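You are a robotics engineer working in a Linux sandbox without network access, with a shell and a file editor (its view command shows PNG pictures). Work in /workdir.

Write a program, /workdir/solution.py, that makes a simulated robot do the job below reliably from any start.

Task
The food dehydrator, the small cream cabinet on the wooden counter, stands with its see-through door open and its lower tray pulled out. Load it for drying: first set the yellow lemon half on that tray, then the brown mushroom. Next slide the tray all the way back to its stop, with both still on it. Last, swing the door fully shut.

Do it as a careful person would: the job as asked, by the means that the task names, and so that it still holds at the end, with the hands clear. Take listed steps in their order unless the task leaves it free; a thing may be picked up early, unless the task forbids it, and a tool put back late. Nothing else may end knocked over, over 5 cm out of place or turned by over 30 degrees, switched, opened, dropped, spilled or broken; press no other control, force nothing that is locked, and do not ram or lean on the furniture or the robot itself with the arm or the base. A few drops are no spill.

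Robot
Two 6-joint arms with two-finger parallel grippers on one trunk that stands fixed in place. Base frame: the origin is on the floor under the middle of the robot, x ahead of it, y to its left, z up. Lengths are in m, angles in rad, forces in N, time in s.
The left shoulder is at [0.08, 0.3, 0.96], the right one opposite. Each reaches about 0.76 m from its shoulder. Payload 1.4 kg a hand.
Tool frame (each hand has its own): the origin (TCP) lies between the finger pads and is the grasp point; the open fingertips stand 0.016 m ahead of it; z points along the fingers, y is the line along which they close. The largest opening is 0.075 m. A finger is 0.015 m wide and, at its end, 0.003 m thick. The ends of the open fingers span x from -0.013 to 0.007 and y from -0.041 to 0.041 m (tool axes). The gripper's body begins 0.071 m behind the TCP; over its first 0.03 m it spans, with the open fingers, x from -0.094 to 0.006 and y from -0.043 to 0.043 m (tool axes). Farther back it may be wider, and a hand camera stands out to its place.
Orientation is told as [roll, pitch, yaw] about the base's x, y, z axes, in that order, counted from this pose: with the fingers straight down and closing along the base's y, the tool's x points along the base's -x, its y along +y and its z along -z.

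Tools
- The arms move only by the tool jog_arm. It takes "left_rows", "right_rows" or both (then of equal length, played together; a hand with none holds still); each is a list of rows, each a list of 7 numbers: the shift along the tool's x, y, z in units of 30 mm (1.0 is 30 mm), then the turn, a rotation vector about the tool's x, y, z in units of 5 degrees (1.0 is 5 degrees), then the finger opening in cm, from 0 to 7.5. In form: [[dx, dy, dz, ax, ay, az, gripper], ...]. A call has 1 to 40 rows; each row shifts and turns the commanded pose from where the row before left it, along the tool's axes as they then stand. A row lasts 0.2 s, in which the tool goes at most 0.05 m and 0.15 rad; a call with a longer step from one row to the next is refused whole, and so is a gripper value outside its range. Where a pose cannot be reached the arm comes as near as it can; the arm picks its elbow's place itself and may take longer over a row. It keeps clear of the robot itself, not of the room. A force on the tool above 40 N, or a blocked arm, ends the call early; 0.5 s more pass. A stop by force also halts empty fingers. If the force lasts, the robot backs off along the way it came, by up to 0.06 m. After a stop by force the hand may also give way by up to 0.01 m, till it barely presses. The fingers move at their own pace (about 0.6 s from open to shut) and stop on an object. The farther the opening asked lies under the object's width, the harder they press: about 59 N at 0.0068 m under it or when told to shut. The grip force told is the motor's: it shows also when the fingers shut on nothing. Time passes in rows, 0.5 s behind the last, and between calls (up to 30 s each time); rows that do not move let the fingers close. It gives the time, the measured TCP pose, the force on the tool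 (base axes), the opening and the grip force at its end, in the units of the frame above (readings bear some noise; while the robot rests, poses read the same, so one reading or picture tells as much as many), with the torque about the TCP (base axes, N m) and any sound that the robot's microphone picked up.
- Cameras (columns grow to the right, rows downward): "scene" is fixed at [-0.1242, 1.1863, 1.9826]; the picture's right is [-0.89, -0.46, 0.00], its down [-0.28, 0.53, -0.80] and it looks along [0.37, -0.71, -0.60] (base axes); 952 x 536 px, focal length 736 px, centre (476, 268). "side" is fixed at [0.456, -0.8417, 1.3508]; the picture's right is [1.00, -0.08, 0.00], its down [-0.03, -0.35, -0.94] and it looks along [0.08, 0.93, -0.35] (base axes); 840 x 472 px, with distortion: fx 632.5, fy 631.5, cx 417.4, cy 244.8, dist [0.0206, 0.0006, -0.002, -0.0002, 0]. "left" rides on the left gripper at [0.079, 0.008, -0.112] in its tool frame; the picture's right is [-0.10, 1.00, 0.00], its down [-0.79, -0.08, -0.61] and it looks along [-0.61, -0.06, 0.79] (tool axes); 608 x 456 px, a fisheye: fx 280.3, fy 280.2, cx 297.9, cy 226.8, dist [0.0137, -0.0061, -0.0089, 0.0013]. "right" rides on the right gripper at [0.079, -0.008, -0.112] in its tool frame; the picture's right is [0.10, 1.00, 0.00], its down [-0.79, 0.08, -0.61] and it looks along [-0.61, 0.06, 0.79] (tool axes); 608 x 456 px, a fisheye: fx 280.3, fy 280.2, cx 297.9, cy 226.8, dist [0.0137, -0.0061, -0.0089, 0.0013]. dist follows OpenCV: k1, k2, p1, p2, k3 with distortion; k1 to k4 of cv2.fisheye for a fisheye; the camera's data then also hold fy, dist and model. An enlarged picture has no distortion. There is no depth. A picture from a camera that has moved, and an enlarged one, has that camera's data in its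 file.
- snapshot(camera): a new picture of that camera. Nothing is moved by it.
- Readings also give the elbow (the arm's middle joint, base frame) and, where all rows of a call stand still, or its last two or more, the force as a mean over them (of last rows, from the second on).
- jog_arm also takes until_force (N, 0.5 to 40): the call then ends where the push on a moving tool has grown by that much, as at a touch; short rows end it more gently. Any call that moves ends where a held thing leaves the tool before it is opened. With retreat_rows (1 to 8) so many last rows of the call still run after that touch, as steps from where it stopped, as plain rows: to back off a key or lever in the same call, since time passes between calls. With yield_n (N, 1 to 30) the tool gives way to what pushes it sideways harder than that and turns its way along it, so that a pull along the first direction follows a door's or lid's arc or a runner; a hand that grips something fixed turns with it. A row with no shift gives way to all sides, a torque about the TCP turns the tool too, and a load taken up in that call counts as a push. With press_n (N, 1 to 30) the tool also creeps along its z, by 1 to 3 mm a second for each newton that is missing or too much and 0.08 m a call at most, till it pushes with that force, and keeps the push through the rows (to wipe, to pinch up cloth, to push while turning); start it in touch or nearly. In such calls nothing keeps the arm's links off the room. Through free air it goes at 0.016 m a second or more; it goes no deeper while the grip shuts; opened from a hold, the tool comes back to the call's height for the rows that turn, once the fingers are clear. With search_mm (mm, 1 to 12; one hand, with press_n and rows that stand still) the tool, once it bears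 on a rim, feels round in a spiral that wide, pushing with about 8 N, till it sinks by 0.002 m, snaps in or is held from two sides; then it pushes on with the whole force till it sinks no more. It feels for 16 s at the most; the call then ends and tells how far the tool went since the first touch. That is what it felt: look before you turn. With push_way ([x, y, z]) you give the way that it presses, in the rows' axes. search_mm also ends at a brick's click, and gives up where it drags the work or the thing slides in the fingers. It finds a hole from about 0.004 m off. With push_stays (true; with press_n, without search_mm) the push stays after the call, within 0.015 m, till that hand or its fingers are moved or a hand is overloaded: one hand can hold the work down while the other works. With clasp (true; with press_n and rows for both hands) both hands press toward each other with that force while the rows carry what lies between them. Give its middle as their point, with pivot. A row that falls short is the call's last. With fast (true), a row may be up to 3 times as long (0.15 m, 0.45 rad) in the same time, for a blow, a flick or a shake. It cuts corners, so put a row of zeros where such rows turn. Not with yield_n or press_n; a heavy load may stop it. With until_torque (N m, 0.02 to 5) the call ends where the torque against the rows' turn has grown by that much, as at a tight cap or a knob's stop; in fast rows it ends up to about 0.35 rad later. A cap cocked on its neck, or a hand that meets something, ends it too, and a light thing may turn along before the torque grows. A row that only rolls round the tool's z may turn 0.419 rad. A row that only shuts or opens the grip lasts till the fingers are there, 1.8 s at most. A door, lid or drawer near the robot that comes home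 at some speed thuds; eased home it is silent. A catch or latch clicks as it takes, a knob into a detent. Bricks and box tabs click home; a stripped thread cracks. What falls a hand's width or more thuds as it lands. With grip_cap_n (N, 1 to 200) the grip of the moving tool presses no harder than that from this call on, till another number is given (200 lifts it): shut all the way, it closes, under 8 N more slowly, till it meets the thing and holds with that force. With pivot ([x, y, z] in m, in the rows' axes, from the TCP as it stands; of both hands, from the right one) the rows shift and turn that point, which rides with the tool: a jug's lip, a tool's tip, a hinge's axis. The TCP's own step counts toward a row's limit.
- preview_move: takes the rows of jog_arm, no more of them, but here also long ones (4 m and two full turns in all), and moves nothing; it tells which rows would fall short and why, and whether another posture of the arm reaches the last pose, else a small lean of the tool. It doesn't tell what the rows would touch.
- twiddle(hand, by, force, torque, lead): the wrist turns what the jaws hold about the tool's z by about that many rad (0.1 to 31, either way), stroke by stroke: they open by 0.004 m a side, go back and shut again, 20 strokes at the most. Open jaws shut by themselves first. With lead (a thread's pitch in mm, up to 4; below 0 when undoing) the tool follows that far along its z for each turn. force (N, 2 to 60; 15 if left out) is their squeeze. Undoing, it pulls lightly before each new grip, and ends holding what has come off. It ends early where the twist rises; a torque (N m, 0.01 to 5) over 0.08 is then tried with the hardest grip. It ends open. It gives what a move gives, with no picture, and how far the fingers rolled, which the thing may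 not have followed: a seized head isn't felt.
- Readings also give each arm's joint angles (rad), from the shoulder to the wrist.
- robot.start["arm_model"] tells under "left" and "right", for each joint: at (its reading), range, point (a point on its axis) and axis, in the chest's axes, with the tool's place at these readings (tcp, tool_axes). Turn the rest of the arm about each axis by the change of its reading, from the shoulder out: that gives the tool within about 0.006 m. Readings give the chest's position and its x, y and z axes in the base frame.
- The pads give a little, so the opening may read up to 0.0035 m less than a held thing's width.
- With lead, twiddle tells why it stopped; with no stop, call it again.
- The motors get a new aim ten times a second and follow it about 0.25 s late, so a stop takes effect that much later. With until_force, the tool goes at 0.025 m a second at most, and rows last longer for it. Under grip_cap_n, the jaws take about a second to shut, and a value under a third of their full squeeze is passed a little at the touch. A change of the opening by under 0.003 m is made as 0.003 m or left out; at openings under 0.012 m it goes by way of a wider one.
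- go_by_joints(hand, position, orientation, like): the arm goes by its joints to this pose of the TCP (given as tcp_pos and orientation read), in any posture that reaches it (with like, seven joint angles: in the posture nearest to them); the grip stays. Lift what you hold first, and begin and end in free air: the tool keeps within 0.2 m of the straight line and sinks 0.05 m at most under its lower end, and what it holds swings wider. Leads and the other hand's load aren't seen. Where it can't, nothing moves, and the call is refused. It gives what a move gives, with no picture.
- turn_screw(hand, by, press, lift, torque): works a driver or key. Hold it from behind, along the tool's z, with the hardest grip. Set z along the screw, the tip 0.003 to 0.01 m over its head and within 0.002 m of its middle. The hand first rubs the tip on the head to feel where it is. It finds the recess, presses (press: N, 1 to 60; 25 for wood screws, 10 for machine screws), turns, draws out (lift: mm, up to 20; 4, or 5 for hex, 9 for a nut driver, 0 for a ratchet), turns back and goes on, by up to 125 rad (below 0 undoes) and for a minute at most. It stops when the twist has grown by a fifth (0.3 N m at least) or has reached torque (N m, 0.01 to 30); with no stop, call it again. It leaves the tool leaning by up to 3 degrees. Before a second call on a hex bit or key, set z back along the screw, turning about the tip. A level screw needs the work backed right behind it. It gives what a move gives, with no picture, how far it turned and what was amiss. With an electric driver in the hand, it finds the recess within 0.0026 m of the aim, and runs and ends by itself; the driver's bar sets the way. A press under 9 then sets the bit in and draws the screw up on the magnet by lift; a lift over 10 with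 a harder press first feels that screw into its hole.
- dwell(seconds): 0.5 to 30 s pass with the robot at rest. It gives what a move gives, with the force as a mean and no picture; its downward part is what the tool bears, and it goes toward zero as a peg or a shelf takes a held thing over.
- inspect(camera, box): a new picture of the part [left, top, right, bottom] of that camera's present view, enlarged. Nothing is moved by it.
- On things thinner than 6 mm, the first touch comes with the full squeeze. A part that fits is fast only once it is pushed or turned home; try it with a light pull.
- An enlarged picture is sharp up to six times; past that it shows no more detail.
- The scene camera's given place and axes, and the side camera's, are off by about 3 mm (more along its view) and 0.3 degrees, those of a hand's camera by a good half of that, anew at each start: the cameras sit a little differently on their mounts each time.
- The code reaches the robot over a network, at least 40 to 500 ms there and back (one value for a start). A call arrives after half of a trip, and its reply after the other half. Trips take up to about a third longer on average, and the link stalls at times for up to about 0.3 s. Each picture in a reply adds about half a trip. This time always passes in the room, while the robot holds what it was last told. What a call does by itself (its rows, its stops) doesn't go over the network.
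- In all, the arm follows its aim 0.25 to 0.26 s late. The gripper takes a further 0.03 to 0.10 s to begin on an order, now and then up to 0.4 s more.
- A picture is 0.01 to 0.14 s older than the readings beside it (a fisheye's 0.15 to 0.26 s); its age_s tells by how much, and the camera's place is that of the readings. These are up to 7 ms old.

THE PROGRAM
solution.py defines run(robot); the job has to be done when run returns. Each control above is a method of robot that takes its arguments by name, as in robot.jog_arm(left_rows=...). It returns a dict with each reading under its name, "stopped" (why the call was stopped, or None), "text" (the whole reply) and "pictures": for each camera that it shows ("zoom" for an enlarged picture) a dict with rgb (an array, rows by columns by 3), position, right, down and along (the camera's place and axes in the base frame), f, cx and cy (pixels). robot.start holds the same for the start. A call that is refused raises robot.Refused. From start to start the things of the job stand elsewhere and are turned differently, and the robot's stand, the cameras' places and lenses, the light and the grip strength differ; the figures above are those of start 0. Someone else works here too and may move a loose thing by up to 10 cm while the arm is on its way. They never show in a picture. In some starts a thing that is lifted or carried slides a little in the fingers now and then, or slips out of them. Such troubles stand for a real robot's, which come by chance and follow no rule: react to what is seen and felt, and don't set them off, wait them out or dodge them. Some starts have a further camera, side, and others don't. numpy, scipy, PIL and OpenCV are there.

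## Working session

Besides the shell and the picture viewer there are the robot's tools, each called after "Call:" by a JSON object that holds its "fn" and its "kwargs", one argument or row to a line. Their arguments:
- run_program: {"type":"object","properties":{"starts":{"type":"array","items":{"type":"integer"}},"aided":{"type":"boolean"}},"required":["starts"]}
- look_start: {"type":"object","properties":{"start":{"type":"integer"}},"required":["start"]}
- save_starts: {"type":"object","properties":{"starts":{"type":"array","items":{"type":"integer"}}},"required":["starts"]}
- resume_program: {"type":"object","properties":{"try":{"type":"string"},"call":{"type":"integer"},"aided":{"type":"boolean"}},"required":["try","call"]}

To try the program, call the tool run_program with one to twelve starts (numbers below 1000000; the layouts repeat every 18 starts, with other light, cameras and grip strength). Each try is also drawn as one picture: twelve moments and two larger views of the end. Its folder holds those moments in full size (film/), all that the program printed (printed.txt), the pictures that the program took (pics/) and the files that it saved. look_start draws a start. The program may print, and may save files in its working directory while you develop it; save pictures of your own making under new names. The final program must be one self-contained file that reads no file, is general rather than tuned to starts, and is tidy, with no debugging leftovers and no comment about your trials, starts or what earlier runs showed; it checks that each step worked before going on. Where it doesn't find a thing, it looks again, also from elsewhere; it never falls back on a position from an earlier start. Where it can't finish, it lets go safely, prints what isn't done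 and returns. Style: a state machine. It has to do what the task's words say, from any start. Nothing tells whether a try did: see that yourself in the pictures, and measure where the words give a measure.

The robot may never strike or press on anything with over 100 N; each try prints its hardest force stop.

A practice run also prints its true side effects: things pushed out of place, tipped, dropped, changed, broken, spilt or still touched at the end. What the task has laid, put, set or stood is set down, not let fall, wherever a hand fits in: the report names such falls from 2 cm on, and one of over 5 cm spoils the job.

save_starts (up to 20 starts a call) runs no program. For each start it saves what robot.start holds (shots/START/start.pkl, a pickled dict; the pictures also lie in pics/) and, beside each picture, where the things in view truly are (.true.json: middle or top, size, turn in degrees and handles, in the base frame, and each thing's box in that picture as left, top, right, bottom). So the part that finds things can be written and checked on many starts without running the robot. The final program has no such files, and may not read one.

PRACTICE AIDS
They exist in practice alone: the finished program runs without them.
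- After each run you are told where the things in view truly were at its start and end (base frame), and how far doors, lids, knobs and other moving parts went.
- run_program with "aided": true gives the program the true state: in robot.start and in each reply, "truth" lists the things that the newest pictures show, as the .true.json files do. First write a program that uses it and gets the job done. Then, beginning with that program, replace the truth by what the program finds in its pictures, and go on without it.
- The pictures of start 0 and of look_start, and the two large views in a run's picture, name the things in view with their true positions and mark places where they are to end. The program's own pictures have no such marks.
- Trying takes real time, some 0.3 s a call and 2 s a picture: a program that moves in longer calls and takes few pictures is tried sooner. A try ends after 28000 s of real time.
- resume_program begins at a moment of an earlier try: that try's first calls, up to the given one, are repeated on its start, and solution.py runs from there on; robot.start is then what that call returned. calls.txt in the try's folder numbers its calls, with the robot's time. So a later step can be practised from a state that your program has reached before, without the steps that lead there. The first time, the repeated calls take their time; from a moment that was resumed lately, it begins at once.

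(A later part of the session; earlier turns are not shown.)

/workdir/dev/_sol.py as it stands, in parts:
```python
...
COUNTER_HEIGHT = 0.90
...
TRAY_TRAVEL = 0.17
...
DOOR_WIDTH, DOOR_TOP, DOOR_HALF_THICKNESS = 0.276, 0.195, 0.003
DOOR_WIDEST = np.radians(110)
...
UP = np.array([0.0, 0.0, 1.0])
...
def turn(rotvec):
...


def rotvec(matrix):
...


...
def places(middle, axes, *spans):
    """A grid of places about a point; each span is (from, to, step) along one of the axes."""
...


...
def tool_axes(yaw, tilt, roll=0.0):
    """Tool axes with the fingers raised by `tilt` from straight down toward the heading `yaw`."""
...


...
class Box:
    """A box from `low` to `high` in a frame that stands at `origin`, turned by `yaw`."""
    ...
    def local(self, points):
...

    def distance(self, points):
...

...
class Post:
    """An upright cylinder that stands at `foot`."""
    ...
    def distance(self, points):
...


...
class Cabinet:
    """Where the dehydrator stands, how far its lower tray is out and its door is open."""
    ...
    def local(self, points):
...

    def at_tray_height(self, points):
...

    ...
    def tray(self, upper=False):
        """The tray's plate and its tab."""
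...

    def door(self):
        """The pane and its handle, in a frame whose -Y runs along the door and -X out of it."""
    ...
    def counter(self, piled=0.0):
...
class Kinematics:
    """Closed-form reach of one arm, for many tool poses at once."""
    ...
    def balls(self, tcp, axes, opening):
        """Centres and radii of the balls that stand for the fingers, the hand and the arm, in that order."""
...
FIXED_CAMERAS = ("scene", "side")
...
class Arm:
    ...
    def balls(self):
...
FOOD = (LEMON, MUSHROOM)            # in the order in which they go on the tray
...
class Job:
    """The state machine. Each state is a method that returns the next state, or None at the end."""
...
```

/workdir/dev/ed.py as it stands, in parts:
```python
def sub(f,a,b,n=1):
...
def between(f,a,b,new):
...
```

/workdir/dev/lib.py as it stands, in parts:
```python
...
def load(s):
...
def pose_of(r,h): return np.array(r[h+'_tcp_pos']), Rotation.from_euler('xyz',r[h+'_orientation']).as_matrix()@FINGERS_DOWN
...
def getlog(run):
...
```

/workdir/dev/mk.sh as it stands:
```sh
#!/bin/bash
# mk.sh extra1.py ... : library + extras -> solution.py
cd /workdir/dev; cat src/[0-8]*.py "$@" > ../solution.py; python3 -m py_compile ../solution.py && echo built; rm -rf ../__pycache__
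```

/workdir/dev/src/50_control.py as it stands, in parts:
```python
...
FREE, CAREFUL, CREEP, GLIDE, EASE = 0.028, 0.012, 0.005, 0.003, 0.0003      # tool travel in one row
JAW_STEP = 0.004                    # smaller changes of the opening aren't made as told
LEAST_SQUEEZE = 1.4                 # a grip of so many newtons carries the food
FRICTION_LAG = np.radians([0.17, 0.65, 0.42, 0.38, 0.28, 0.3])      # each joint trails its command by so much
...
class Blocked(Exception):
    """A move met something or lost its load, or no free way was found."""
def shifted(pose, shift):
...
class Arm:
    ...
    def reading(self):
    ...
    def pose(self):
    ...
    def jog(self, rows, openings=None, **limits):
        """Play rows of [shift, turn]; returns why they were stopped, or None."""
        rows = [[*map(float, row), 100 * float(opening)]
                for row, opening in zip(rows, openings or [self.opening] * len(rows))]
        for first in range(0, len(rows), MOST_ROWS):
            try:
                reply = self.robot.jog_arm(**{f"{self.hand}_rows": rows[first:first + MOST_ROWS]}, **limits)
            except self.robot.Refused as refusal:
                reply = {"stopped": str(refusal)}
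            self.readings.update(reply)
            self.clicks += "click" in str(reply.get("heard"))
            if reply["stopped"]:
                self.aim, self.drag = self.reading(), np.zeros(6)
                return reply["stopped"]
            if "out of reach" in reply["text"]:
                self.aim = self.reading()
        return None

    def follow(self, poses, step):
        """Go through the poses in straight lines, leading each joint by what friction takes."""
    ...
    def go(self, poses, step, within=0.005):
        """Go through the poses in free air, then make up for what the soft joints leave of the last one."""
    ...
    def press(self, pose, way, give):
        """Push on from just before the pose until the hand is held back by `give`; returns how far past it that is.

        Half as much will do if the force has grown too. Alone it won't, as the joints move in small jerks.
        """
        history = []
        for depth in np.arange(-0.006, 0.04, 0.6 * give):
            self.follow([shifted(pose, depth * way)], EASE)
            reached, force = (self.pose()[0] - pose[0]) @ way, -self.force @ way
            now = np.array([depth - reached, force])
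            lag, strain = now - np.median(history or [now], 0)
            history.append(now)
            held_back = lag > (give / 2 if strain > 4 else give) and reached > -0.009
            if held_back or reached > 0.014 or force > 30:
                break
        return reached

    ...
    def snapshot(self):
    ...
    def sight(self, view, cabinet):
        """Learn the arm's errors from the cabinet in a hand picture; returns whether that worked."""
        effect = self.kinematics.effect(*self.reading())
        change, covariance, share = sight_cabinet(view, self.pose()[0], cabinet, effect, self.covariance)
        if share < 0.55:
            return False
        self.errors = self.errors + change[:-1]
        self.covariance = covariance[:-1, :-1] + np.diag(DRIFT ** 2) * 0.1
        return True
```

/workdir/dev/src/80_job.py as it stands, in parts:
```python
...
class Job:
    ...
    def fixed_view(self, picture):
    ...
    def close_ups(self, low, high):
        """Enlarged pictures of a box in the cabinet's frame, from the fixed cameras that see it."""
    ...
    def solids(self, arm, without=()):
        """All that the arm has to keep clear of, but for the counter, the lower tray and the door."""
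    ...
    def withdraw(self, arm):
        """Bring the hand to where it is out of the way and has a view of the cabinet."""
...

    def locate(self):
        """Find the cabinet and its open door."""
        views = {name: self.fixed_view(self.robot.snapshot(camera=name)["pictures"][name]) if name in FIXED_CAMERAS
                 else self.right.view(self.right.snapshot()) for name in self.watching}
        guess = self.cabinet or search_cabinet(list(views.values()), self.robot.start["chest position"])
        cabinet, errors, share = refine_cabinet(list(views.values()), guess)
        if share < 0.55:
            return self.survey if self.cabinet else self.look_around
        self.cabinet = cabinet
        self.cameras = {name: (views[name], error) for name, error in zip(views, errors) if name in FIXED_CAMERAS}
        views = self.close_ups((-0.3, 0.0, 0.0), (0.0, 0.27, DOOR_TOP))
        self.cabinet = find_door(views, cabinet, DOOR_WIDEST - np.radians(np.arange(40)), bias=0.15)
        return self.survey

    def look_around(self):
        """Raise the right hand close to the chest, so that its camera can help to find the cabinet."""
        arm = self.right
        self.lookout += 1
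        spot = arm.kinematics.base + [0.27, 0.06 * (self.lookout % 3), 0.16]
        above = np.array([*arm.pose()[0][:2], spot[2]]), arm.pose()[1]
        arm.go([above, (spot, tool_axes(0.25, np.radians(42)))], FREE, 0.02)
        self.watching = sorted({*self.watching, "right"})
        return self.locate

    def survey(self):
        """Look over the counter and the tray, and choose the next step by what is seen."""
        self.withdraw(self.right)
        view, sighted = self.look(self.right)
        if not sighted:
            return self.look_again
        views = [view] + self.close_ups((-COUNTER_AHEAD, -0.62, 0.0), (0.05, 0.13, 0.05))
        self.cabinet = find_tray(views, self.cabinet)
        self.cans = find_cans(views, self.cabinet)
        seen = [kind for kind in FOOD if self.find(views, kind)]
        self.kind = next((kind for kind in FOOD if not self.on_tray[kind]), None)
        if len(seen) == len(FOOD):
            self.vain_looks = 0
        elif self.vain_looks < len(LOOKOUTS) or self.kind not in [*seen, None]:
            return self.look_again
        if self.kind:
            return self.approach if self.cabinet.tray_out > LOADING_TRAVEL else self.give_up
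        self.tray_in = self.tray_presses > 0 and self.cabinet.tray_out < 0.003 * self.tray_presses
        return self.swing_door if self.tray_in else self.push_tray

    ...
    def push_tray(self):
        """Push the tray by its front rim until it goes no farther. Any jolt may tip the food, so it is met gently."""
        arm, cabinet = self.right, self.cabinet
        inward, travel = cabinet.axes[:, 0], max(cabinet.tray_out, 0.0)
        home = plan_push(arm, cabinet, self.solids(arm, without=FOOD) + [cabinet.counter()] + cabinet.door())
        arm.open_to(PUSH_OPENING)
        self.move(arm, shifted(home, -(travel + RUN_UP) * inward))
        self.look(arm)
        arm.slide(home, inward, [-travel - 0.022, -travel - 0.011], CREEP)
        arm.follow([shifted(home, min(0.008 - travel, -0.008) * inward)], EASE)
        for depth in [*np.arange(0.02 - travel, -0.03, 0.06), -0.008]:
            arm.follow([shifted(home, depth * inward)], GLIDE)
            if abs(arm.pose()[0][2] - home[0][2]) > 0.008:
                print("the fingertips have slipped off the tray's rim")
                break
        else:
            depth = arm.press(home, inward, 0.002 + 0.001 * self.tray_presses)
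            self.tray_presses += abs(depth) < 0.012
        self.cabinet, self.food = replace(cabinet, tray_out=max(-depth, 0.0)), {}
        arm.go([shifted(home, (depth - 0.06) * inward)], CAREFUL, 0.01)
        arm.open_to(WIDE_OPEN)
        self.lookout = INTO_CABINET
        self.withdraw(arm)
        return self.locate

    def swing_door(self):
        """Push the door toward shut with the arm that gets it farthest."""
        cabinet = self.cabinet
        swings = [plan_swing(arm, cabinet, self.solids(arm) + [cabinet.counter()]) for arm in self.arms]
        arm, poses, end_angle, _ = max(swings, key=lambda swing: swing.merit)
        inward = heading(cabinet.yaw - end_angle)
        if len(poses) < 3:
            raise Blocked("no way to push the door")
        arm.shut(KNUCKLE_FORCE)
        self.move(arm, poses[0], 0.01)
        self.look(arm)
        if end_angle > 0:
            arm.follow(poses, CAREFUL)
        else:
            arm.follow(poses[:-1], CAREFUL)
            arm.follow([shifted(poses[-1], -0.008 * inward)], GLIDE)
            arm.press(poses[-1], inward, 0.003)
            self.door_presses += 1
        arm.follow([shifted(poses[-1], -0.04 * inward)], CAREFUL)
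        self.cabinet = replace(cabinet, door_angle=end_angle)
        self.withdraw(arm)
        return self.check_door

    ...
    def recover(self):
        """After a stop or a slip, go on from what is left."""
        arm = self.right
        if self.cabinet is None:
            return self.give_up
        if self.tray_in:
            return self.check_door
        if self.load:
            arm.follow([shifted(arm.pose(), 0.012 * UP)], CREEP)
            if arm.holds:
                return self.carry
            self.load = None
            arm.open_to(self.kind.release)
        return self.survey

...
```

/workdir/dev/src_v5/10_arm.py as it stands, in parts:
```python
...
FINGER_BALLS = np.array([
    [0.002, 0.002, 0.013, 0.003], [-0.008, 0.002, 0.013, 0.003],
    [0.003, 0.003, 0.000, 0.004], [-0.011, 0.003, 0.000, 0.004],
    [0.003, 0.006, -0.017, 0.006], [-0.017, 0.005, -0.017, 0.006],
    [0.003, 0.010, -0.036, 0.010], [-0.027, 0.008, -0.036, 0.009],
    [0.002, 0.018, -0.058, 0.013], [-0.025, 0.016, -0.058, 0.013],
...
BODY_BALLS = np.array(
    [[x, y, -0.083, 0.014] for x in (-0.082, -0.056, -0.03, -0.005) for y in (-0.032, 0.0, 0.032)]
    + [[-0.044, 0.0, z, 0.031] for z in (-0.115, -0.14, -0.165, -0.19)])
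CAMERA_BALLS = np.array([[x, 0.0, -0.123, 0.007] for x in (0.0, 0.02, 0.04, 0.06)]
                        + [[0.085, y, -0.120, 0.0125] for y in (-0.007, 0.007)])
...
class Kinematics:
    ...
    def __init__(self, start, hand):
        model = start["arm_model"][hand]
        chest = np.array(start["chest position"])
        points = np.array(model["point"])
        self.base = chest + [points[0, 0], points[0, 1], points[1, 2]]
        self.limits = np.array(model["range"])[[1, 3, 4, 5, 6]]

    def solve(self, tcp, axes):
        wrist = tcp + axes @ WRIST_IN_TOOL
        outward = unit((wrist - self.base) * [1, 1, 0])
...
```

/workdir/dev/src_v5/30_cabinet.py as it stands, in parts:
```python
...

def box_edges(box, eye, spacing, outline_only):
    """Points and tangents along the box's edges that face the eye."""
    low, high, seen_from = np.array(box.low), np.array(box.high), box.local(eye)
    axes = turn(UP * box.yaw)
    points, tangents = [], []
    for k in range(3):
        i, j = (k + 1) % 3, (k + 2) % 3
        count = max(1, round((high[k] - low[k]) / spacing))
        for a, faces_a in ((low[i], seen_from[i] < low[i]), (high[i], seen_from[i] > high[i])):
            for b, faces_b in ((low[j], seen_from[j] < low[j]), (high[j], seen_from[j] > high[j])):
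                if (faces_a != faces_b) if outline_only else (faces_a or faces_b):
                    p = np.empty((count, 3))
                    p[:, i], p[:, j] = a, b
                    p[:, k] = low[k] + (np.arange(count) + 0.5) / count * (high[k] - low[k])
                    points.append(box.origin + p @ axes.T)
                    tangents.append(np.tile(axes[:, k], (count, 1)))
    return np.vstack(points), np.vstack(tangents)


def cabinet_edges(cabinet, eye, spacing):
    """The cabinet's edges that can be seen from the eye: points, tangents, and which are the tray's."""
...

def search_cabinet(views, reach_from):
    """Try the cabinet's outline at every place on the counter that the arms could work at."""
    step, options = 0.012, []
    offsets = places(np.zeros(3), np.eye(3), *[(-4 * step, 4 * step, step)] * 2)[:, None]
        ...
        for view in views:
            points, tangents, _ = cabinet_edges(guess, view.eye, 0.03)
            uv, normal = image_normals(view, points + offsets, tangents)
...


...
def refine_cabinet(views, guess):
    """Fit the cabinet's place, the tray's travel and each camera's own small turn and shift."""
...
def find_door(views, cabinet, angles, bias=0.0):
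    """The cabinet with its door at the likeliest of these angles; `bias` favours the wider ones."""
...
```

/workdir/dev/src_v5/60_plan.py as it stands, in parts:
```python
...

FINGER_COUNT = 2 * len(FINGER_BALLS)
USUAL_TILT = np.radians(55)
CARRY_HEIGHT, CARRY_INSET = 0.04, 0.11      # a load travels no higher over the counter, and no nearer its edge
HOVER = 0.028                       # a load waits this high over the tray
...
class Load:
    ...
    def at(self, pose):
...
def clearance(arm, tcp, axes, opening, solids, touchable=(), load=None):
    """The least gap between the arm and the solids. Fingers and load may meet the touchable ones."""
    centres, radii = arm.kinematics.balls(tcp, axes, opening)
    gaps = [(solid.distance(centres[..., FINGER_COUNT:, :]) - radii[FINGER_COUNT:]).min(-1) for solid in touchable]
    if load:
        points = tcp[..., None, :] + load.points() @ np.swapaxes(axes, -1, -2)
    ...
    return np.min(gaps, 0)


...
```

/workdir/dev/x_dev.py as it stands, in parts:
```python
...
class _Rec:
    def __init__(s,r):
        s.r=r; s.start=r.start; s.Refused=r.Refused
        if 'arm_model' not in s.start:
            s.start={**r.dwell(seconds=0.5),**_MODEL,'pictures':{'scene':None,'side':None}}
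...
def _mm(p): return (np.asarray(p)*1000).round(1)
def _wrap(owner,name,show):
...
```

View /tmp/m.png

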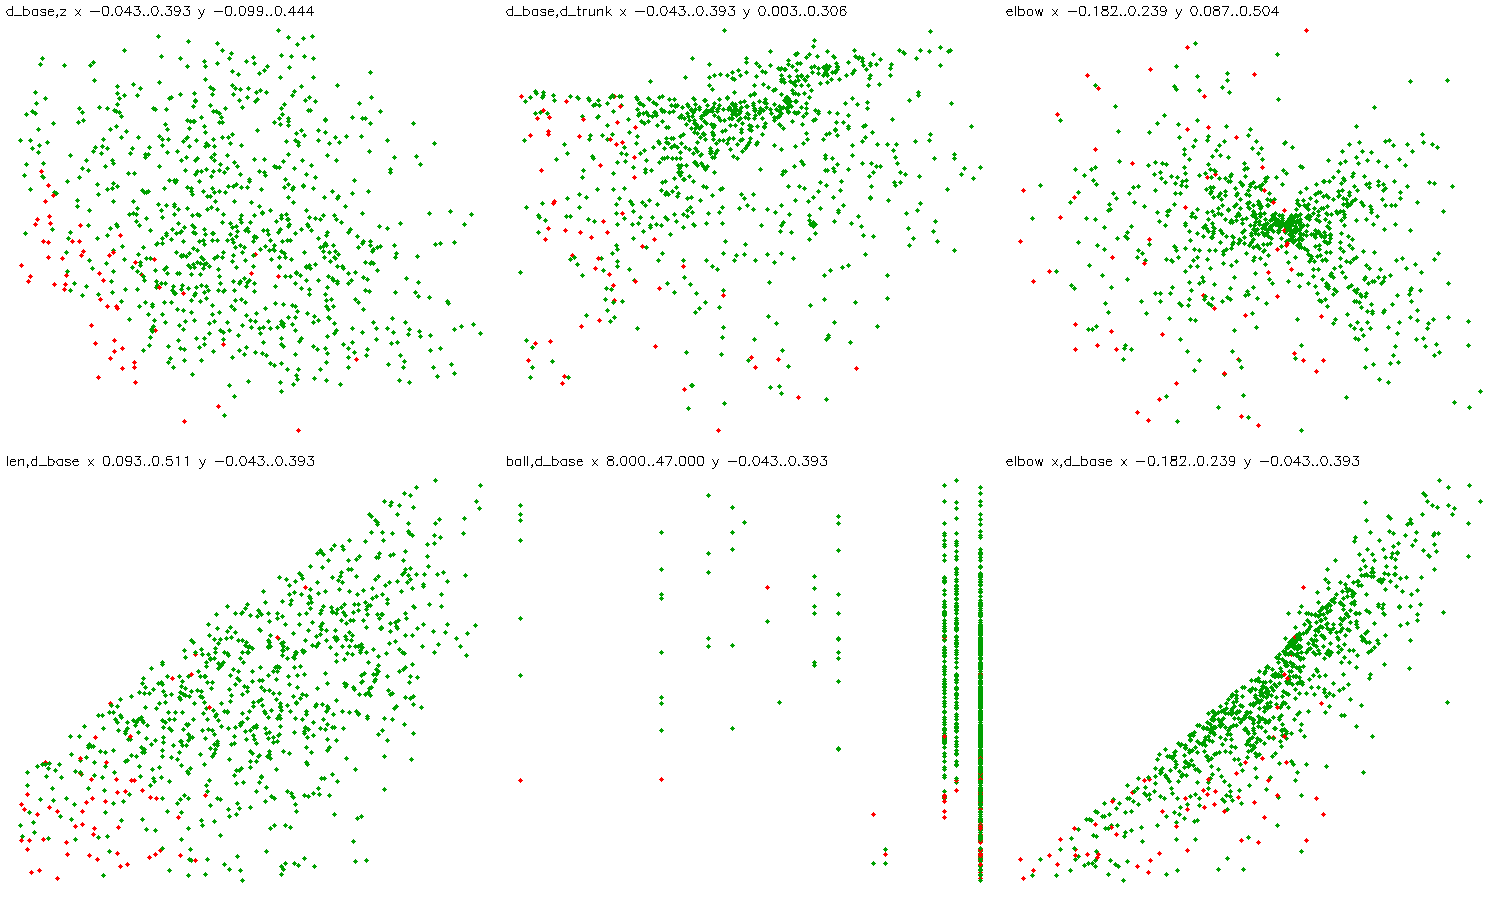

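```bash
cd /workdir/dev; cat > t_body2.py <<'E'
from lib import *
import pickle
st,out=pickle.load(open('/workdir/runs/064_start5031/body.pkl','rb'))
C=[];B=[]
for h,p,R,t in out:
    K=Kinematics(st,h); sg=1 if h=='left' else -1
    p0,R0=pose_of(st,h); s=np.linspace(0.25,1,6)
    c,rad=K.balls(p0+s[:,None]*(p-p0),turn(s[:,None]*rotvec(R@R0.T))@R0,0.03)
    C.append(c[:,:-8]*[1,sg,1]); B.append('body' in t)
C=np.array(C,np.float32); B=np.array(B); rad=rad[:-8]
def gap(x):
    plate=Box(np.zeros(3),0.0,(-0.3,-x[1],0.0),(x[0],x[1],x[2]))
    post=Post(np.array([0.06,0.3,0.0]),x[3],x[4])
    return np.minimum(plate.distance(C),post.distance(C))-rad
def loss(x):
    g=gap(x).min((1,2)); return np.sum(np.logaddexp(0,np.where(B,g,-g)/0.004))
from scipy.optimize import minimize
best=min((minimize(loss,x0,method='Nelder-Mead',options=dict(maxfev=250)) for x0 in ([0.15,0.4,0.9,0.06,1.02],[0.2,0.45,0.92,0.08,1.05])),key=lambda r:r.fun)
print(best.x,best.fun); g=gap(best.x).min((1,2))
print('bad gaps',np.sort(g[B])[-14:]*1000); print('good gaps',np.sort(g[~B])[:14]*1000)
for i in np.where(B&(g>0.012))[0]: print(out[i][0],out[i][1],np.degrees(np.arccos(-out[i][2][2,2])).round(),out[i][3][-110:-50])
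L=getlog('063_start5031') if 0 else pickle.load(open('/workdir/runs/063_start5031/log.pkl','rb'))
for i in (111,112):
    c,_=Kinematics(st,'left').balls(*pose_of(L[i][2],'left'),0.0); C=c[None,None,:-8]; print(i,gap(best.x).min(),gap(best.x).argmin())
E
python3 t_body2.py
```

```text
[0.1662 0.3421 0.8655 0.0634 0.9951] 32.30901585332164
bad gaps [-4.2978 -2.7194 -2.0019 -1.9558 -1.292  -0.6845  0.0185  1.4127  1.7098  2.3289  2.8013  4.6771  8.0927 17.354 ]
good gaps [-7.4938 -5.1934 -3.2599 -2.9983 -1.0592 -0.5498 -0.4782  1.5009  1.5151  2.2841  2.6496  2.6685  3.0306  3.1442]
right [ 0.1586 -0.2098  0.9957] 39.0 would meet the robot's body; short by 0.094 m and 0.384 rad;
111 0.08578219897469326 45
112 0.008721350442461803 45
```

```bash
cd /workdir/dev; cp -r src src_v6; python3 - <<'E'
from ed import *
sub('10_arm.py','''        self.limits = np.array(model["range"])[[1, 3, 4, 5, 6]]
''','''        self.limits = np.array(model["range"])[[1, 3, 4, 5, 6]]
        # what the hand may meet of the robot itself: the plate that bears the arms, and the shoulder
        self.body = [Box(chest, 0.0, (-0.3, -0.35, -1.0), (0.17, 0.35, -0.09)), Post(self.base - 0.1 * UP, 0.07, 0.14)]
''')
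sub('60_plan.py','''FINGER_COUNT = 2 * len(FINGER_BALLS)
''','''FINGER_COUNT = 2 * len(FINGER_BALLS)
HAND_COUNT = FINGER_COUNT + len(BODY_BALLS) + len(CAMERA_BALLS) + 2     # with the wrist and the knuckle
''')
sub('60_plan.py','''    """The least gap between the arm and the solids. Fingers and load may meet the touchable ones."""
    centres, radii = arm.kinematics.balls(tcp, axes, opening)
    gaps = [(solid.distance(centres[..., FINGER_COUNT:, :]) - radii[FINGER_COUNT:]).min(-1) for solid in touchable]
''','''    """The least gap between the arm and the solids or the robot. Fingers and load may meet the touchable ones."""
    centres, radii = arm.kinematics.balls(tcp, axes, opening)
    gaps = [(solid.distance(centres[..., FINGER_COUNT:, :]) - radii[FINGER_COUNT:]).min(-1) for solid in touchable]
    gaps += [(part.distance(centres[..., :HAND_COUNT, :]) - radii[:HAND_COUNT]).min(-1) for part in arm.kinematics.body]
''')
sub('50_control.py','''            if "out of reach" in reply["text"]:
                self.aim = self.reading()
''','''            if "out of reach" in reply["text"]:
                wanted, self.aim = self.aim, self.reading()
                if np.linalg.norm(wanted[0] - self.aim[0]) > 0.02:
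                    return "a pose on its way is out of reach"
''')
sub('50_control.py','''LEAST_SQUEEZE =''','''OVERRUN = 0.014                     # a push that gets this far past where it should end has met nothing
LEAST_SQUEEZE =''')
sub('50_control.py','reached > 0.014 or','reached > OVERRUN or')
between('30_cabinet.py','def search_cabinet','            points, tangents, _ = cabinet_edges(guess','''def search_cabinet(views, reach_from, like):
    """Try the outline of a cabinet like this one at every place on the counter that the arms could work at."""
    step, options = 0.012, []
    offsets = places(np.zeros(3), np.eye(3), *[(-4 * step, 4 * step, step)] * 2)[:, None]
    for x, y, yaw in product(np.arange(0.5, 1.0, 9 * step), np.arange(-0.45, 0.5, 9 * step), range(-16, 17, 8)):
        origin = np.array([reach_from[0] + x, reach_from[1] + y, COUNTER_HEIGHT])
        guess, score = replace(like, origin=origin, yaw=np.radians(yaw)), 0
        for view in views:
''')
sub('30_cabinet.py','''def box_edges(''','''GOOD_FIT = 0.55                     # the share of a model's edge points that have to find their edge


def box_edges(''')
sub('30_cabinet.py','cabinet\n\nGOOD_FIT','cabinet\n\nGOOD_FIT')
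sub('50_control.py','if share < 0.55:','if share < GOOD_FIT:')
between('80_job.py','    def locate(self)','    def survey(self)','''    def locate(self):
        """Find the cabinet, near its last place or else anywhere, and its open door."""
        views = [self.fixed_view(self.robot.snapshot(camera=name)["pictures"][name]) if name in FIXED_CAMERAS
                 else self.right.view(self.right.snapshot()) for name in self.watching]
        share = 0.0
        if self.cabinet:
            cabinet, errors, share = refine_cabinet(views, self.cabinet)
        if share < GOOD_FIT:
            like = self.cabinet or Cabinet(np.zeros(3), tray_out=TRAY_TRAVEL - 0.01)
            guess = search_cabinet(views, self.robot.start["chest position"], like)
            cabinet, errors, share = refine_cabinet(views, guess)
        if share >= GOOD_FIT:
            self.cabinet = cabinet
            self.cameras = {name: seen for name, *seen in zip(self.watching, views, errors) if name in FIXED_CAMERAS}
        if not self.cabinet:
            return self.look_around
        if self.tray_in:
            return self.check_door
        views = self.close_ups((-0.3, 0.0, 0.0), (0.0, 0.27, DOOR_TOP))
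        self.cabinet = find_door(views, self.cabinet, DOOR_WIDEST - np.radians(np.arange(40)), bias=0.15)
        return self.survey

    def look_around(self):
        """Raise the right hand close to the chest, so that its camera can help to find the cabinet."""
        arm = self.right
        self.lookout += 1
        spot, axes = arm.kinematics.base + [0.27, 0.06 * (self.lookout % 3), 0.16], tool_axes(0.25, np.radians(42))
        arm.go([(np.array([*arm.pose()[0][:2], spot[2]]), axes), (spot, axes)], FREE, 0.02)
        self.watching = sorted({*self.watching, "right"})
        return self.locate

''')
between('80_job.py','        arm.follow([shifted(home, min(0.008','        self.cabinet, self.food = replace','''        try:
            arm.follow([shifted(home, min(0.008 - travel, -0.008) * inward)], EASE)
            for depth in [*np.arange(0.02 - travel, -0.03, 0.06), -0.008]:
                arm.follow([shifted(home, depth * inward)], GLIDE)
                if abs(arm.pose()[0][2] - home[0][2]) > 0.008:
                    raise Blocked("the fingertips have slipped off the tray's rim")
            self.tray_presses += abs(arm.press(home, inward, 0.002 + 0.001 * self.tray_presses)) < 0.012
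        except Blocked as trouble:
            print(trouble)
        depth = (arm.pose()[0] - home[0]) @ inward
''')
sub('80_job.py','''            arm.press(poses[-1], inward, 0.003)
            self.door_presses += 1
''','''            self.door_presses += arm.press(poses[-1], inward, 0.003) < OVERRUN
''')
sub('80_job.py','''        self.withdraw(arm)
        return self.check_door
''','''        self.withdraw(arm)
        return self.check_door if end_angle > 0 or arm.clicks else self.locate
''')
sub('80_job.py','''"""Push the door toward shut with the arm that gets it farthest."""''','''"""Push the door toward shut with the arm that gets it farthest. If no catch takes, all is looked at anew."""''')
sub('80_job.py','''        if self.tray_in:
            return self.check_door
        if self.load:''','''        if self.tray_in:
            return self.locate
        if self.load:''')
E
sed -n 1,8p src/30_cabinet.py; grep -n "search_cabinet" *.py | grep -v "^_sol\|solution_v5"; for s in 5033 5034; do sed -n '/^push_tray/,/^swing_door/p' ../runs/063_start$s/dev.txt | grep -v follow | cut -c1-150 | tail -28; done
```

```text
# ------------------------------------------------------------------ finding the cabinet

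GOOD_FIT = 0.55                     # the share of a model's edge points that have to find their edge


def box_edges(box, eye, spacing, outline_only):
t_119.py:10:g=search_cabinet(vs,[0,0,0.96]); cab,err,share=refine_cabinet(vs,g); print(cab,share); mem('cab')
t_cab.py:7:        g=search_cabinet(vs,np.zeros(3)); c,q=refine_cabinet(vs,g)
t_noside.py:6:    g=search_cabinet(v,st['chest position']); cab,err,share=refine_cabinet(v,g)
look_again t=193.4 mt None
locate t=206.5 mt None
    find_door #97 108.0 true None
survey t=206.5 mt None
    sight_cabinet #98 share 0.72 shift [-0.3  2.3  0.9] turn [ 0.9 -0.1  0.1]
    find_tray #100 0 true None
    find_cans #100 [[-111.0, -342.0], [-135.0, -678.0], [-123.0, -258.0]]
    find_food #100 lemon half [107.8  58.7  58. ] tilt 0 score 0.76 
    find_food #100 mushroom [ -76.8 -326.    22.9] tilt 170 score 0.13 
look_again t=206.5 mt None
locate t=218.5 mt None
    find_door #105 108.0 true None
survey t=218.5 mt None
    sight_cabinet #106 share 0.84 shift [ 3.2 -3.  -0.3] turn [-0.4 -0.4  0.2]
    find_tray #108 0 true None
    find_cans #108 [[-117.0, -258.0], [-111.0, -342.0], [-15.0, -744.0], [-75.0, -690.0], [-117.0, -642.0]]
    find_food #108 lemon half [102.1  47.   58. ] tilt 0 score 0.58 
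    find_food #108 mushroom [144.7 -45.6  65.5] tilt 0 score 0.38 
look_again t=218.5 mt None
locate t=230.6 mt None
    find_door #113 108.0 true None
survey t=230.6 mt None
    sight_cabinet #114 share 0.79 shift [ 0.1 -1.1  0.5] turn [-0.1 -0.1  0.5]
    find_tray #116 0 true None
    find_cans #116 [[-123.0, -258.0], [-111.0, -342.0], [99.0, -162.0]]
    find_food #116 lemon half [104.7  51.7  57.8] tilt 0 score 0.86 
    find_food #116 mushroom [-130.8 -716.2   21.8] tilt 45 score 0.36 
swing_door t=230.6 mt None
look_again t=247.9 mt None
locate t=263.1 mt None
    find_door #127 108.0 true None
survey t=263.1 mt None
    sight_cabinet #128 share 0.75 shift [ 0.2 -2.4 -0.6] turn [-0.2 -0.  -0.9]
    find_tray #130 -4 true None
    find_cans #130 [[-117.0, -522.0], [-111.0, -606.0], [-189.0, -678.0], [27.0, -162.0], [-129.0, -702.0]]
    find_food #130 lemon half [82.8 14.4 58.3] tilt 0 score 0.79 
    find_food #130 mushroom [-37.9 131.   21.5] tilt 170 score 0.14 
look_again t=263.1 mt None
locate t=274.2 mt None
    find_door #135 108.0 true None
survey t=274.2 mt None
    sight_cabinet #136 share 0.87 shift [ 1.   0.5 -0.2] turn [-0.2 -0.1  0.3]
    find_tray #138 -4 true None
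    find_cans #138 [[-111.0, -600.0], [-117.0, -522.0], [-87.0, -666.0], [-15.0, -672.0]]
    find_food #138 lemon half [  73.8 -646.5   15.3] tilt 0 score 0.04 
    find_food #138 mushroom [141.6 -15.9  65.1] tilt 170 score 0.32 
look_again t=274.2 mt None
locate t=285.3 mt None
    find_door #143 108.0 true None
survey t=285.3 mt None
    sight_cabinet #144 share 0.79 shift [-1.1 -1.3 -0. ] turn [0.2 0.4 0.7]
    find_tray #146 -4 true None
    find_cans #146 [[-117.0, -516.0], [93.0, -162.0], [27.0, -162.0], [-111.0, -576.0]]
    find_food #146 lemon half [91.2 14.7 57.6] tilt 0 score 0.95 
    find_food #146 mushroom [ 163.  -723.3   21.9] tilt 0 score 0.27 
swing_door t=285.3 mt None
```

```bash
cd /workdir/dev; sed -n '/^def looks_like_lemon/,/^def rounded/p' src/40_things.py; sed -n '/^def find_food/,/^def find_cans/p' src/40_things.py; python3 - <<'E'
import glob,re,numpy as np
pre={'lemon':[],'mushr':[]}; post_on={'lemon':[],'mushr':[]}; post_off={'lemon':[],'mushr':[]}
for f in sorted(glob.glob('/workdir/runs/0[2-9]*/dev.txt')):
    n=int(f.split('/')[-2][:3])
    if n<26: continue
    pushed=False
    for l in open(f):
        if l.startswith('push_tray'): pushed=True
        m=re.search(r'find_food #\d+ (\w{5}).*?\[(.*?)\] tilt (\d+) score ([-\d.]+)',l)
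        if m:
            p=np.array(m[2].split(),float); s=float(m[4]); on=p[2]>45
            (pre if not pushed else post_on if on else post_off)[m[1]].append((s,f.split('/')[-2]))
for nm,d in (('pre',pre),('post on',post_on),('post off',post_off)):
    for k,v in d.items():
        v=sorted(v); s=np.array([a for a,_ in v])
        print(nm,k,len(s),np.percentile(s,[0,2,5,10,25,50,90,100]).round(2) if len(s) else '', v[-5:] if nm=='post off' else v[:4])
E
```

```text
def looks_like_lemon(brightness, warmth, redness):
    return above(-redness, 0.11, 0.04) * above(warmth, -0.25, 0.1) * above(brightness, -1.3, 0.2)


def looks_like_mushroom(brightness, warmth, redness):
    return (above(redness, 0.028, 0.014) * above(-redness, -0.15, 0.03)
            * above(warmth, -0.36, 0.07) * above(-warmth, -0.16, 0.07) * above(brightness, -1.4, 0.2))


def looks_like_metal(brightness, warmth, _redness):
    return above(-warmth, 0.3, 0.1) * above(warmth, -0.95, 0.1) * above(brightness, -0.9, 0.2)


@dataclass(frozen=True, eq=False)
class Kind:
    """A round thing: its (radius, height) profile and a test of its colour against the counter's."""
    name: str
    profile: np.ndarray
    looks_like: Callable
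    stand: float = 0.0              # radius of what it stands on
    tumbles: tuple = ()             # the slants at which it may come to lie after a fall
    grip_height: float = 0.0        # the fingers take it this high over its base ...
    pads: np.ndarray = None         # ... with one of these points of the tool, the surest first, ...
    gape: float = 0.0               # ... closing from this opening ...
    nip: float = 0.0                # ... by so much, ...
    cap: float = 200.0              # ... with at most this force (N); with no cap they keep to the opening best
    may_lean: float = 0.0           # it still comes to stand when let go at this slant

    @property
    def radius(self):
        return self.profile[:, 0].max()

    @property
    def width(self):
        return 2 * self.radius

    @property
    def release(self):
        return min(self.width + 0.016, WIDE_OPEN)

    @property
    def height(self):
        return self.profile[:, 1].max()

    @property
    def middle(self):
        return (self.profile[:, 1].min() + self.height) / 2

    def depth(self, axis):
        """How far the thing reaches below its middle when its axis points this way."""
        rise = axis[..., 2:]
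        hull = np.vstack([[self.stand, 0.0], self.profile])
        return np.max(np.sqrt(np.maximum(1 - rise ** 2, 0)) * hull[:, 0] - rise * (hull[:, 1] - self.middle), -1)

    def outline(self, middle, axis, eye, count):
        """Points round the thing's silhouette, and the tangents there."""
        sight = middle - eye
        distance = np.linalg.norm(sight, axis=-1)[..., None, None]
        ahead = unit(sight)[..., None, :]
        side = unit(np.cross(ahead, axis))
        angle = ((np.arange(count) + 0.5) * 2 * np.pi / count)[:, None]
        outward = np.cos(angle) * side + np.sin(angle) * np.cross(side, ahead)
        normal = unit(outward - self.radius / distance * ahead)
        rise = normal @ axis
        level = normal - rise[..., None] * axis
        support = np.stack([np.linalg.norm(level, axis=-1), rise], -1) @ self.profile.T
        rim = self.profile[np.argmax(support, -1)] - [0, self.middle]
        return middle[..., None, :] + rim[..., :1] * unit(level) + rim[..., 1:] * axis, np.cross(ahead, outward)


@dataclass(frozen=True, eq=False)
class Food:
    """A thing of this kind where it was seen."""
    kind: Kind
    middle: np.ndarray
    axis: np.ndarray

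    @classmethod
    def resting(cls, kind, spot, axis=UP):
        return cls(kind, spot + kind.depth(axis) * UP, axis)

    @property
    def foot(self):
        return self.middle - self.kind.depth(self.axis) * UP

    def bulk(self):
        return Post(self.foot, self.kind.radius + 0.001, self.kind.depth(self.axis) + self.kind.depth(-self.axis))


def rounded(*corners):
def find_food(views, cabinet, kind, cans, loaded):
    """The thing where it likeliest lies, on the counter or on the tray, and its score.

    Once it has been `loaded`, it takes more to believe that it lies on the counter.
    """
    inset = 0.02
    spots = np.vstack([
        places(cabinet.origin, cabinet.axes, (-COUNTER_AHEAD, 0.16, 0.007), (-0.72, 0.14, 0.007)),
        places(cabinet.point([cabinet.tray_front, 0, TRAY_MESH]), cabinet.axes,
               (inset, TRAY_DEPTH - inset, 0.007), (inset - TRAY_HALF_WIDTH, TRAY_HALF_WIDTH - inset, 0.007))])
    plate = cabinet.tray()[0]
    solids = cabinet.shell() + [replace(plate, high=(*plate.high[:2], TRAY_MESH)), cabinet.tray(upper=True)[0]]
    woods = [wood_colour(view, cabinet) for view in views]

    def scores(where, axis):
        middles = where + kind.depth(axis) * UP
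        score = pooled([thing_scores(view, wood, kind, middles, axis, solids) for view, wood in zip(views, woods)])
        in_can = np.any([can.distance(middles) < 0.01 for can in cans], 0)
        return score - 0.2 * in_can - 0.15 * loaded * ~cabinet.at_tray_height(where)

    score = scores(spots, UP)
    spots = np.vstack([places(spot, cabinet.axes, *[(-0.012, 0.012, 0.003)] * 2)
                       for spot in peaks(spots, score, 0.03, score.max() - 0.15)[:5]])
    axes = [UP] + [np.cos(slant) * UP + np.sin(slant) * heading(yaw)
                   for slant in kind.tumbles for yaw in np.radians(np.arange(0, 360, 30))]
    table = np.array([scores(spots, axis) - (0 if axis is UP else 0.04) for axis in axes])
    lie, spot = np.unravel_index(np.argmax(table), table.shape)
    food, _ = fit_food(views, Food.resting(kind, spots[spot], axes[lie]), [0.005, 0.005, 0.001], solids)
    return food, table.max()


def find_cans(views, cabinet):
pre lemon 172 [0.19 0.2  0.23 0.76 0.88 0.99 1.03 1.05] [(0.19, '045_start178'), (0.2, '045_start178'), (0.2, '045_start178'), (0.2, '045_start178')]
pre mushr 172 [0.61 0.63 0.69 0.71 0.75 0.78 0.83 0.89] [(0.61, '049_start187'), (0.62, '049_start187'), (0.63, '049_start187'), (0.63, '049_start187')]
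post on lemon 80 [0.33 0.52 0.62 0.71 0.83 0.88 0.95 0.96] [(0.33, '044_start169'), (0.43, '045_start174'), (0.58, '063_start5033'), (0.59, '045_start171')]
post on mushr 59 [0.14 0.14 0.19 0.22 0.38 0.68 0.82 0.92] [(0.14, '045_start174'), (0.14, '045_start174'), (0.16, '049_start181'), (0.19, '045_start174')]
post off lemon 4 [0.03 0.03 0.03 0.03 0.03 0.04 0.06 0.07] [(0.03, '026_start159'), (0.03, '045_start177'), (0.04, '063_start5034'), (0.07, '045_start171')]
post off mushr 25 [0.1  0.1  0.11 0.13 0.15 0.19 0.31 0.36] [(0.3, '026_start155'), (0.3, '063_start5034'), (0.31, '045_start177'), (0.35, '026_start159'), (0.36, '063_start5033')]
```

```bash
cd /workdir/dev; python3 - <<'E'
import glob,re,numpy as np
out=[]
for f in sorted(glob.glob('/workdir/runs/0[2-9]*/dev.txt')):
    if int(f.split('/')[-2][:3])<26: continue
    pushed=False
    for l in open(f):
        if l.startswith('push_tray'): pushed=True
        m=re.search(r'find_food #\d+ mushroom \[(.*?)\] tilt (\d+) score ([-\d.]+)',l)
        if m and pushed and float(m[1].split()[2])<45: out.append((float(m[3]),np.array(m[1].split(),float)[:2].round().tolist()))
print(sorted(out)[::-1][:14])
from ed import *
sub('40_things.py','''        return score - 0.2 * in_can - 0.15 * loaded * ~cabinet.at_tray_height(where)
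''','''        unlikely = 0.15 + 0.5 * np.maximum(np.abs(cabinet.local(where)[:, 1]) - 0.2, 0)
        return score - 0.2 * in_can - loaded * unlikely * ~cabinet.at_tray_height(where)
''')
sub('40_things.py','it takes more to believe that it lies on the counter.','it takes more to believe that it lies on the counter, the more so far from the tray.')
E
awk 'length>120{print FILENAME": "FNR}' src/*.py; ./mk.sh x_dev.py; python3 smoke.py 014_start1 2>&1 | tail -5; cat x_noside.py
```

```text
[(0.36, [-131.0, -716.0]), (0.35, [157.0, -164.0]), (0.31, [170.0, -728.0]), (0.3, [162.0, -169.0]), (0.3, [160.0, -726.0]), (0.29, [171.0, -163.0]), (0.27, [163.0, -723.0]), (0.25, [150.0, -165.0]), (0.22, [-71.0, -511.0]), (0.21, [-41.0, -708.0]), (0.2, [-68.0, -616.0]), (0.2, [-81.0, 74.0]), (0.19, [-82.0, 74.0]), (0.19, [-91.0, 84.0])]
built
push_tray -> locate 3.6s 362 MB
swing_door -> check_door 3.5s 362 MB
check_door -> swing_door 0.9s 362 MB
Not done: tray slid in, door shut
give_up -> None 0.0s 362 MB


# ---- dev: ignore the side camera; on some starts go through look_around first
_init0=Job.__init__; _locate0=Job.locate
def _init(s,robot):
    _init0(s,robot); s.watching=['scene']; s._force=False
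def _locate(self):
    if self._force:
        self._force=False; return self.look_around
    return _locate0(self)
Job.__init__=_init; Job.locate=_locate
```

```bash
cd /workdir/dev; python3 - <<'E'
from ed import *
sub('40_things.py','''        unlikely = 0.15 + 0.5 * np.maximum(np.abs(cabinet.local(where)[:, 1]) - 0.2, 0)
        return score - 0.2 * in_can - loaded * unlikely * ~cabinet.at_tray_height(where)
''','''        strayed = np.maximum(np.linalg.norm(cabinet.local(where) - [-0.08, 0, 0], axis=-1), 0.18)
        return score - 0.2 * in_can - 0.8 * loaded * strayed * ~cabinet.at_tray_height(where)
''')
E
cat > x_moved.py <<'E'

_init0=Job.__init__
def _init(s,robot):
    _init0(s,robot); s.cabinet=Cabinet(np.array([0.67,0.08,0.9]),0.0,0.0,0.0); s.tray_in=True; s.on_tray=dict.fromkeys(FOOD,True); s.lookout=1; s.cans=[]
Job.__init__=_init
_wrap(G,'refine_cabinet',lambda r,*a:f'{_mm(r[0].origin)} {np.degrees(r[0].yaw):.1f} share {r[2]:.2f}')
E
./mk.sh x_dev.py x_moved.py
```

```text
built
```

Call:
{"fn": "resume_program", "kwargs": {
  "try": "063_start5031",
  "call": 137
}}

```text
start 5031: the program ran to its end; ended at 331 s after 0 calls; force stops 0; side effects: none; picture: runs/065_start5031/film.png
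truly, at the start (base frame, m): lemon half middle [0.624, -0.323, 0.915], turned 114.0 degrees; lower dehydrator tray mesh top [0.64, 0.08, 0.943], turned -90.0 degrees; mushroom middle [0.478, -0.344, 0.922], turned 34.0 degrees; lower dehydrator tray middle [0.637, 0.08, 0.943], slid to 0.16 (shut 0.0, open 0.17); dehydrator door middle [0.526, 0.261, 1.0], turned to 108.0 degrees (shut 0.0, open 110.0); empty ginger ale can middle [0.55, -0.428, 0.944], turned -90.0 degrees; tumble dryer start button middle [0.451, 0.465, 0.76], slid to -0.0 (shut 0.0, open 0.002); empty lemonade can middle [0.56, -0.513, 0.944], turned -90.0 degrees; tumble dryer power button middle [0.451, 0.57, 0.76], slid to -0.0 (shut 0.0, open 0.002)
truly, at the end (base frame, m): lemon half middle [0.809, 0.02, 0.959], turned 145.0 degrees; lower dehydrator tray mesh top [0.832, 0.079, 0.943], turned -98.0 degrees; mushroom middle [0.796, 0.098, 0.967], turned 73.0 degrees; lower dehydrator tray middle [0.829, 0.08, 0.943], slid to 0.0 (shut 0.0, open 0.17); dehydrator door middle [0.588, 0.3, 1.0], turned to 110.0 degrees (shut 0.0, open 110.0); dehydrator dial middle [0.68, 0.009, 1.13], turned to 0.0 degrees (shut 0.0, open 180.0); tumble dryer start button middle [0.451, 0.465, 0.76], slid to -0.0 (shut 0.0, open 0.002); empty ginger ale can middle [0.55, -0.428, 0.944], turned -90.0 degrees
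truly, parts that move: lower dehydrator tray slides from 0 (shut) to 170 (open) mm: 160 at the start, -0 to 160 on the way, 0 at the end; dehydrator door turns from 0 (shut) to 110 (open) degrees: 108 at the start, 108 to 110 on the way, 110 at the end; tumble dryer start button slides from 0 (shut) to 2 (open) mm: -0 at the start, -0 to -0 on the way, -0 at the end; tumble dryer power button slides from 0 (shut) to 2 (open) mm: -0 at the start, -0 to -0 on the way, -0 at the end; dehydrator dial turns from 0 (shut) to 180 (open) degrees: 0 at the start, 0 to 0 on the way, 0 at the end; charger switch turns from -7 (shut) to 7 (open) degrees: -7 at the start, -7 to -7 on the way, -7 at the end; left charger contact slides from 0 (shut) to 7 (open) mm: -0 at the start, -0 to -0 on the way, -0 at the end; right charger contact slides from 0 (shut) to 7 (open) mm: -0 at the start, -0 to -0 on the way, -0 at the end
CRASH
```

```bash
cd /workdir/dev; cat ../runs/065_start5031/dev.txt | tail -12
```

```text
                             ~~~~~~~~~~~~~~^^^^^^^^^^^^^^^^^^^^^
  File "solution.py", line 1776, in g
    r=f(*a,**k); _say('   ',name,f'#{len(_LOG)-1}',show(r,*a,**k)); return r
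  File "solution.py", line 565, in refine_cabinet
    x, _, share = fit_edges(shape_of, views, np.diag(spread), (10, 7, 5, 3, 2, 2))
                  ~~~~~~~~~^^^^^^^^^^^^^^^^^^^^^^^^^^^^^^^^^^^^^^^^^^^^^^^^^^^^^^^
  File "solution.py", line 529, in fit_edges
    clear, shown = np.concatenate(clear), np.concatenate(shown)
                   ~~~~~~~~~~~~~~^^^^^^^
ValueError: need at least one array to concatenate

end 330.8
```

```bash
cd /workdir/dev; sed -i "s/if 'arm_model' not in s.start:/if 'arm_model' not in s.start or len(s.start.get('pictures') or {})<3:/" x_dev.py; ./mk.sh x_dev.py x_moved.py
```

```text
built
```

Call:
{"fn": "resume_program", "kwargs": {
  "try": "063_start5031",
  "call": 137
}}

```text
start 5031: the program ran to its end; ended at 538 s after 155 calls; force stops 0; side effects: none; picture: runs/066_start5031/film.png
truly, at the start (base frame, m): lemon half middle [0.624, -0.323, 0.915], turned 114.0 degrees; lower dehydrator tray mesh top [0.64, 0.08, 0.943], turned -90.0 degrees; mushroom middle [0.478, -0.344, 0.922], turned 34.0 degrees; lower dehydrator tray middle [0.637, 0.08, 0.943], slid to 0.16 (shut 0.0, open 0.17); dehydrator door middle [0.526, 0.261, 1.0], turned to 108.0 degrees (shut 0.0, open 110.0); empty ginger ale can middle [0.55, -0.428, 0.944], turned -90.0 degrees; tumble dryer start button middle [0.451, 0.465, 0.76], slid to -0.0 (shut 0.0, open 0.002); empty lemonade can middle [0.56, -0.513, 0.944], turned -90.0 degrees; tumble dryer power button middle [0.451, 0.57, 0.76], slid to -0.0 (shut 0.0, open 0.002)
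truly, at the end (base frame, m): lower dehydrator tray middle [0.829, 0.08, 0.943], slid to 0.0 (shut 0.0, open 0.17); dehydrator door middle [0.697, 0.093, 1.0], turned to 0.0 degrees (shut 0.0, open 110.0); dehydrator dial middle [0.68, 0.009, 1.13], turned to 0.0 degrees (shut 0.0, open 180.0); tumble dryer start button middle [0.451, 0.465, 0.76], slid to -0.0 (shut 0.0, open 0.002); tumble dryer power button middle [0.451, 0.57, 0.76], slid to -0.0 (shut 0.0, open 0.002); upper dehydrator tray middle [0.829, 0.08, 1.018], slid to 0.0 (shut 0.0, open 0.17); food dehydrator middle [0.832, 0.079, 1.03], turned -98.0 degrees
truly, parts that move: lower dehydrator tray slides from 0 (shut) to 170 (open) mm: 160 at the start, 0 to 160 on the way, 0 at the end; dehydrator door turns from 0 (shut) to 110 (open) degrees: 108 at the start, 0 to 110 on the way, 0 at the end; tumble dryer start button slides from 0 (shut) to 2 (open) mm: -0 at the start, -0 to -0 on the way, -0 at the end; tumble dryer power button slides from 0 (shut) to 2 (open) mm: -0 at the start, -0 to -0 on the way, -0 at the end; dehydrator dial turns from 0 (shut) to 180 (open) degrees: 0 at the start, 0 to 0 on the way, 0 at the end; upper dehydrator tray slides from 0 (shut) to 170 (open) mm: 0 at the start, 0 to 0 on the way, 0 at the end; can crusher lever turns from 0 (shut) to 104 (open) degrees: -0 at the start, -0 to -0 on the way, -0 at the end
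no way to push the door
no way to push the door
no way to push the door
no way to push the door
no way to push the door
no way to push the door
no way to push the door
no way to push the door
no way to push the door
no way to push the door
no way to push the door
no way to push the door
no way to push the door
no way to push the door
no way to push the door
```

```bash
cd /workdir/dev; grep -v "follow\|sight_cab" ../runs/066_start5031/dev.txt | cut -c1-140 | (head -24; echo ...; tail -22)
```

```text
locate t=332.0 mt None
    refine_cabinet #2 [679.   78.8 899.8] 1.0 share 0.49
    refine_cabinet #2 [695.2  96.9 899.9] -7.9 share 0.78
check_door t=332.0 mt None
    find_door #6 109.5 true None
swing_door t=347.3 mt None
   BLOCKED no way to push the door
recover t=347.3 mt None
locate t=347.3 mt None
    refine_cabinet #10 [695.7  96.3 899.8] -7.8 share 0.78
check_door t=347.3 mt None
    find_door #14 109.0 true None
swing_door t=347.3 mt None
   BLOCKED no way to push the door
recover t=347.3 mt None
locate t=347.3 mt None
    refine_cabinet #16 [695.5  96.4 899.7] -7.8 share 0.79
check_door t=347.3 mt None
    find_door #20 108.5 true None
swing_door t=347.3 mt None
   BLOCKED no way to push the door
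recover t=347.3 mt None
locate t=347.3 mt None
    refine_cabinet #22 [695.7  96.5 899.6] -7.8 share 0.78
...
```

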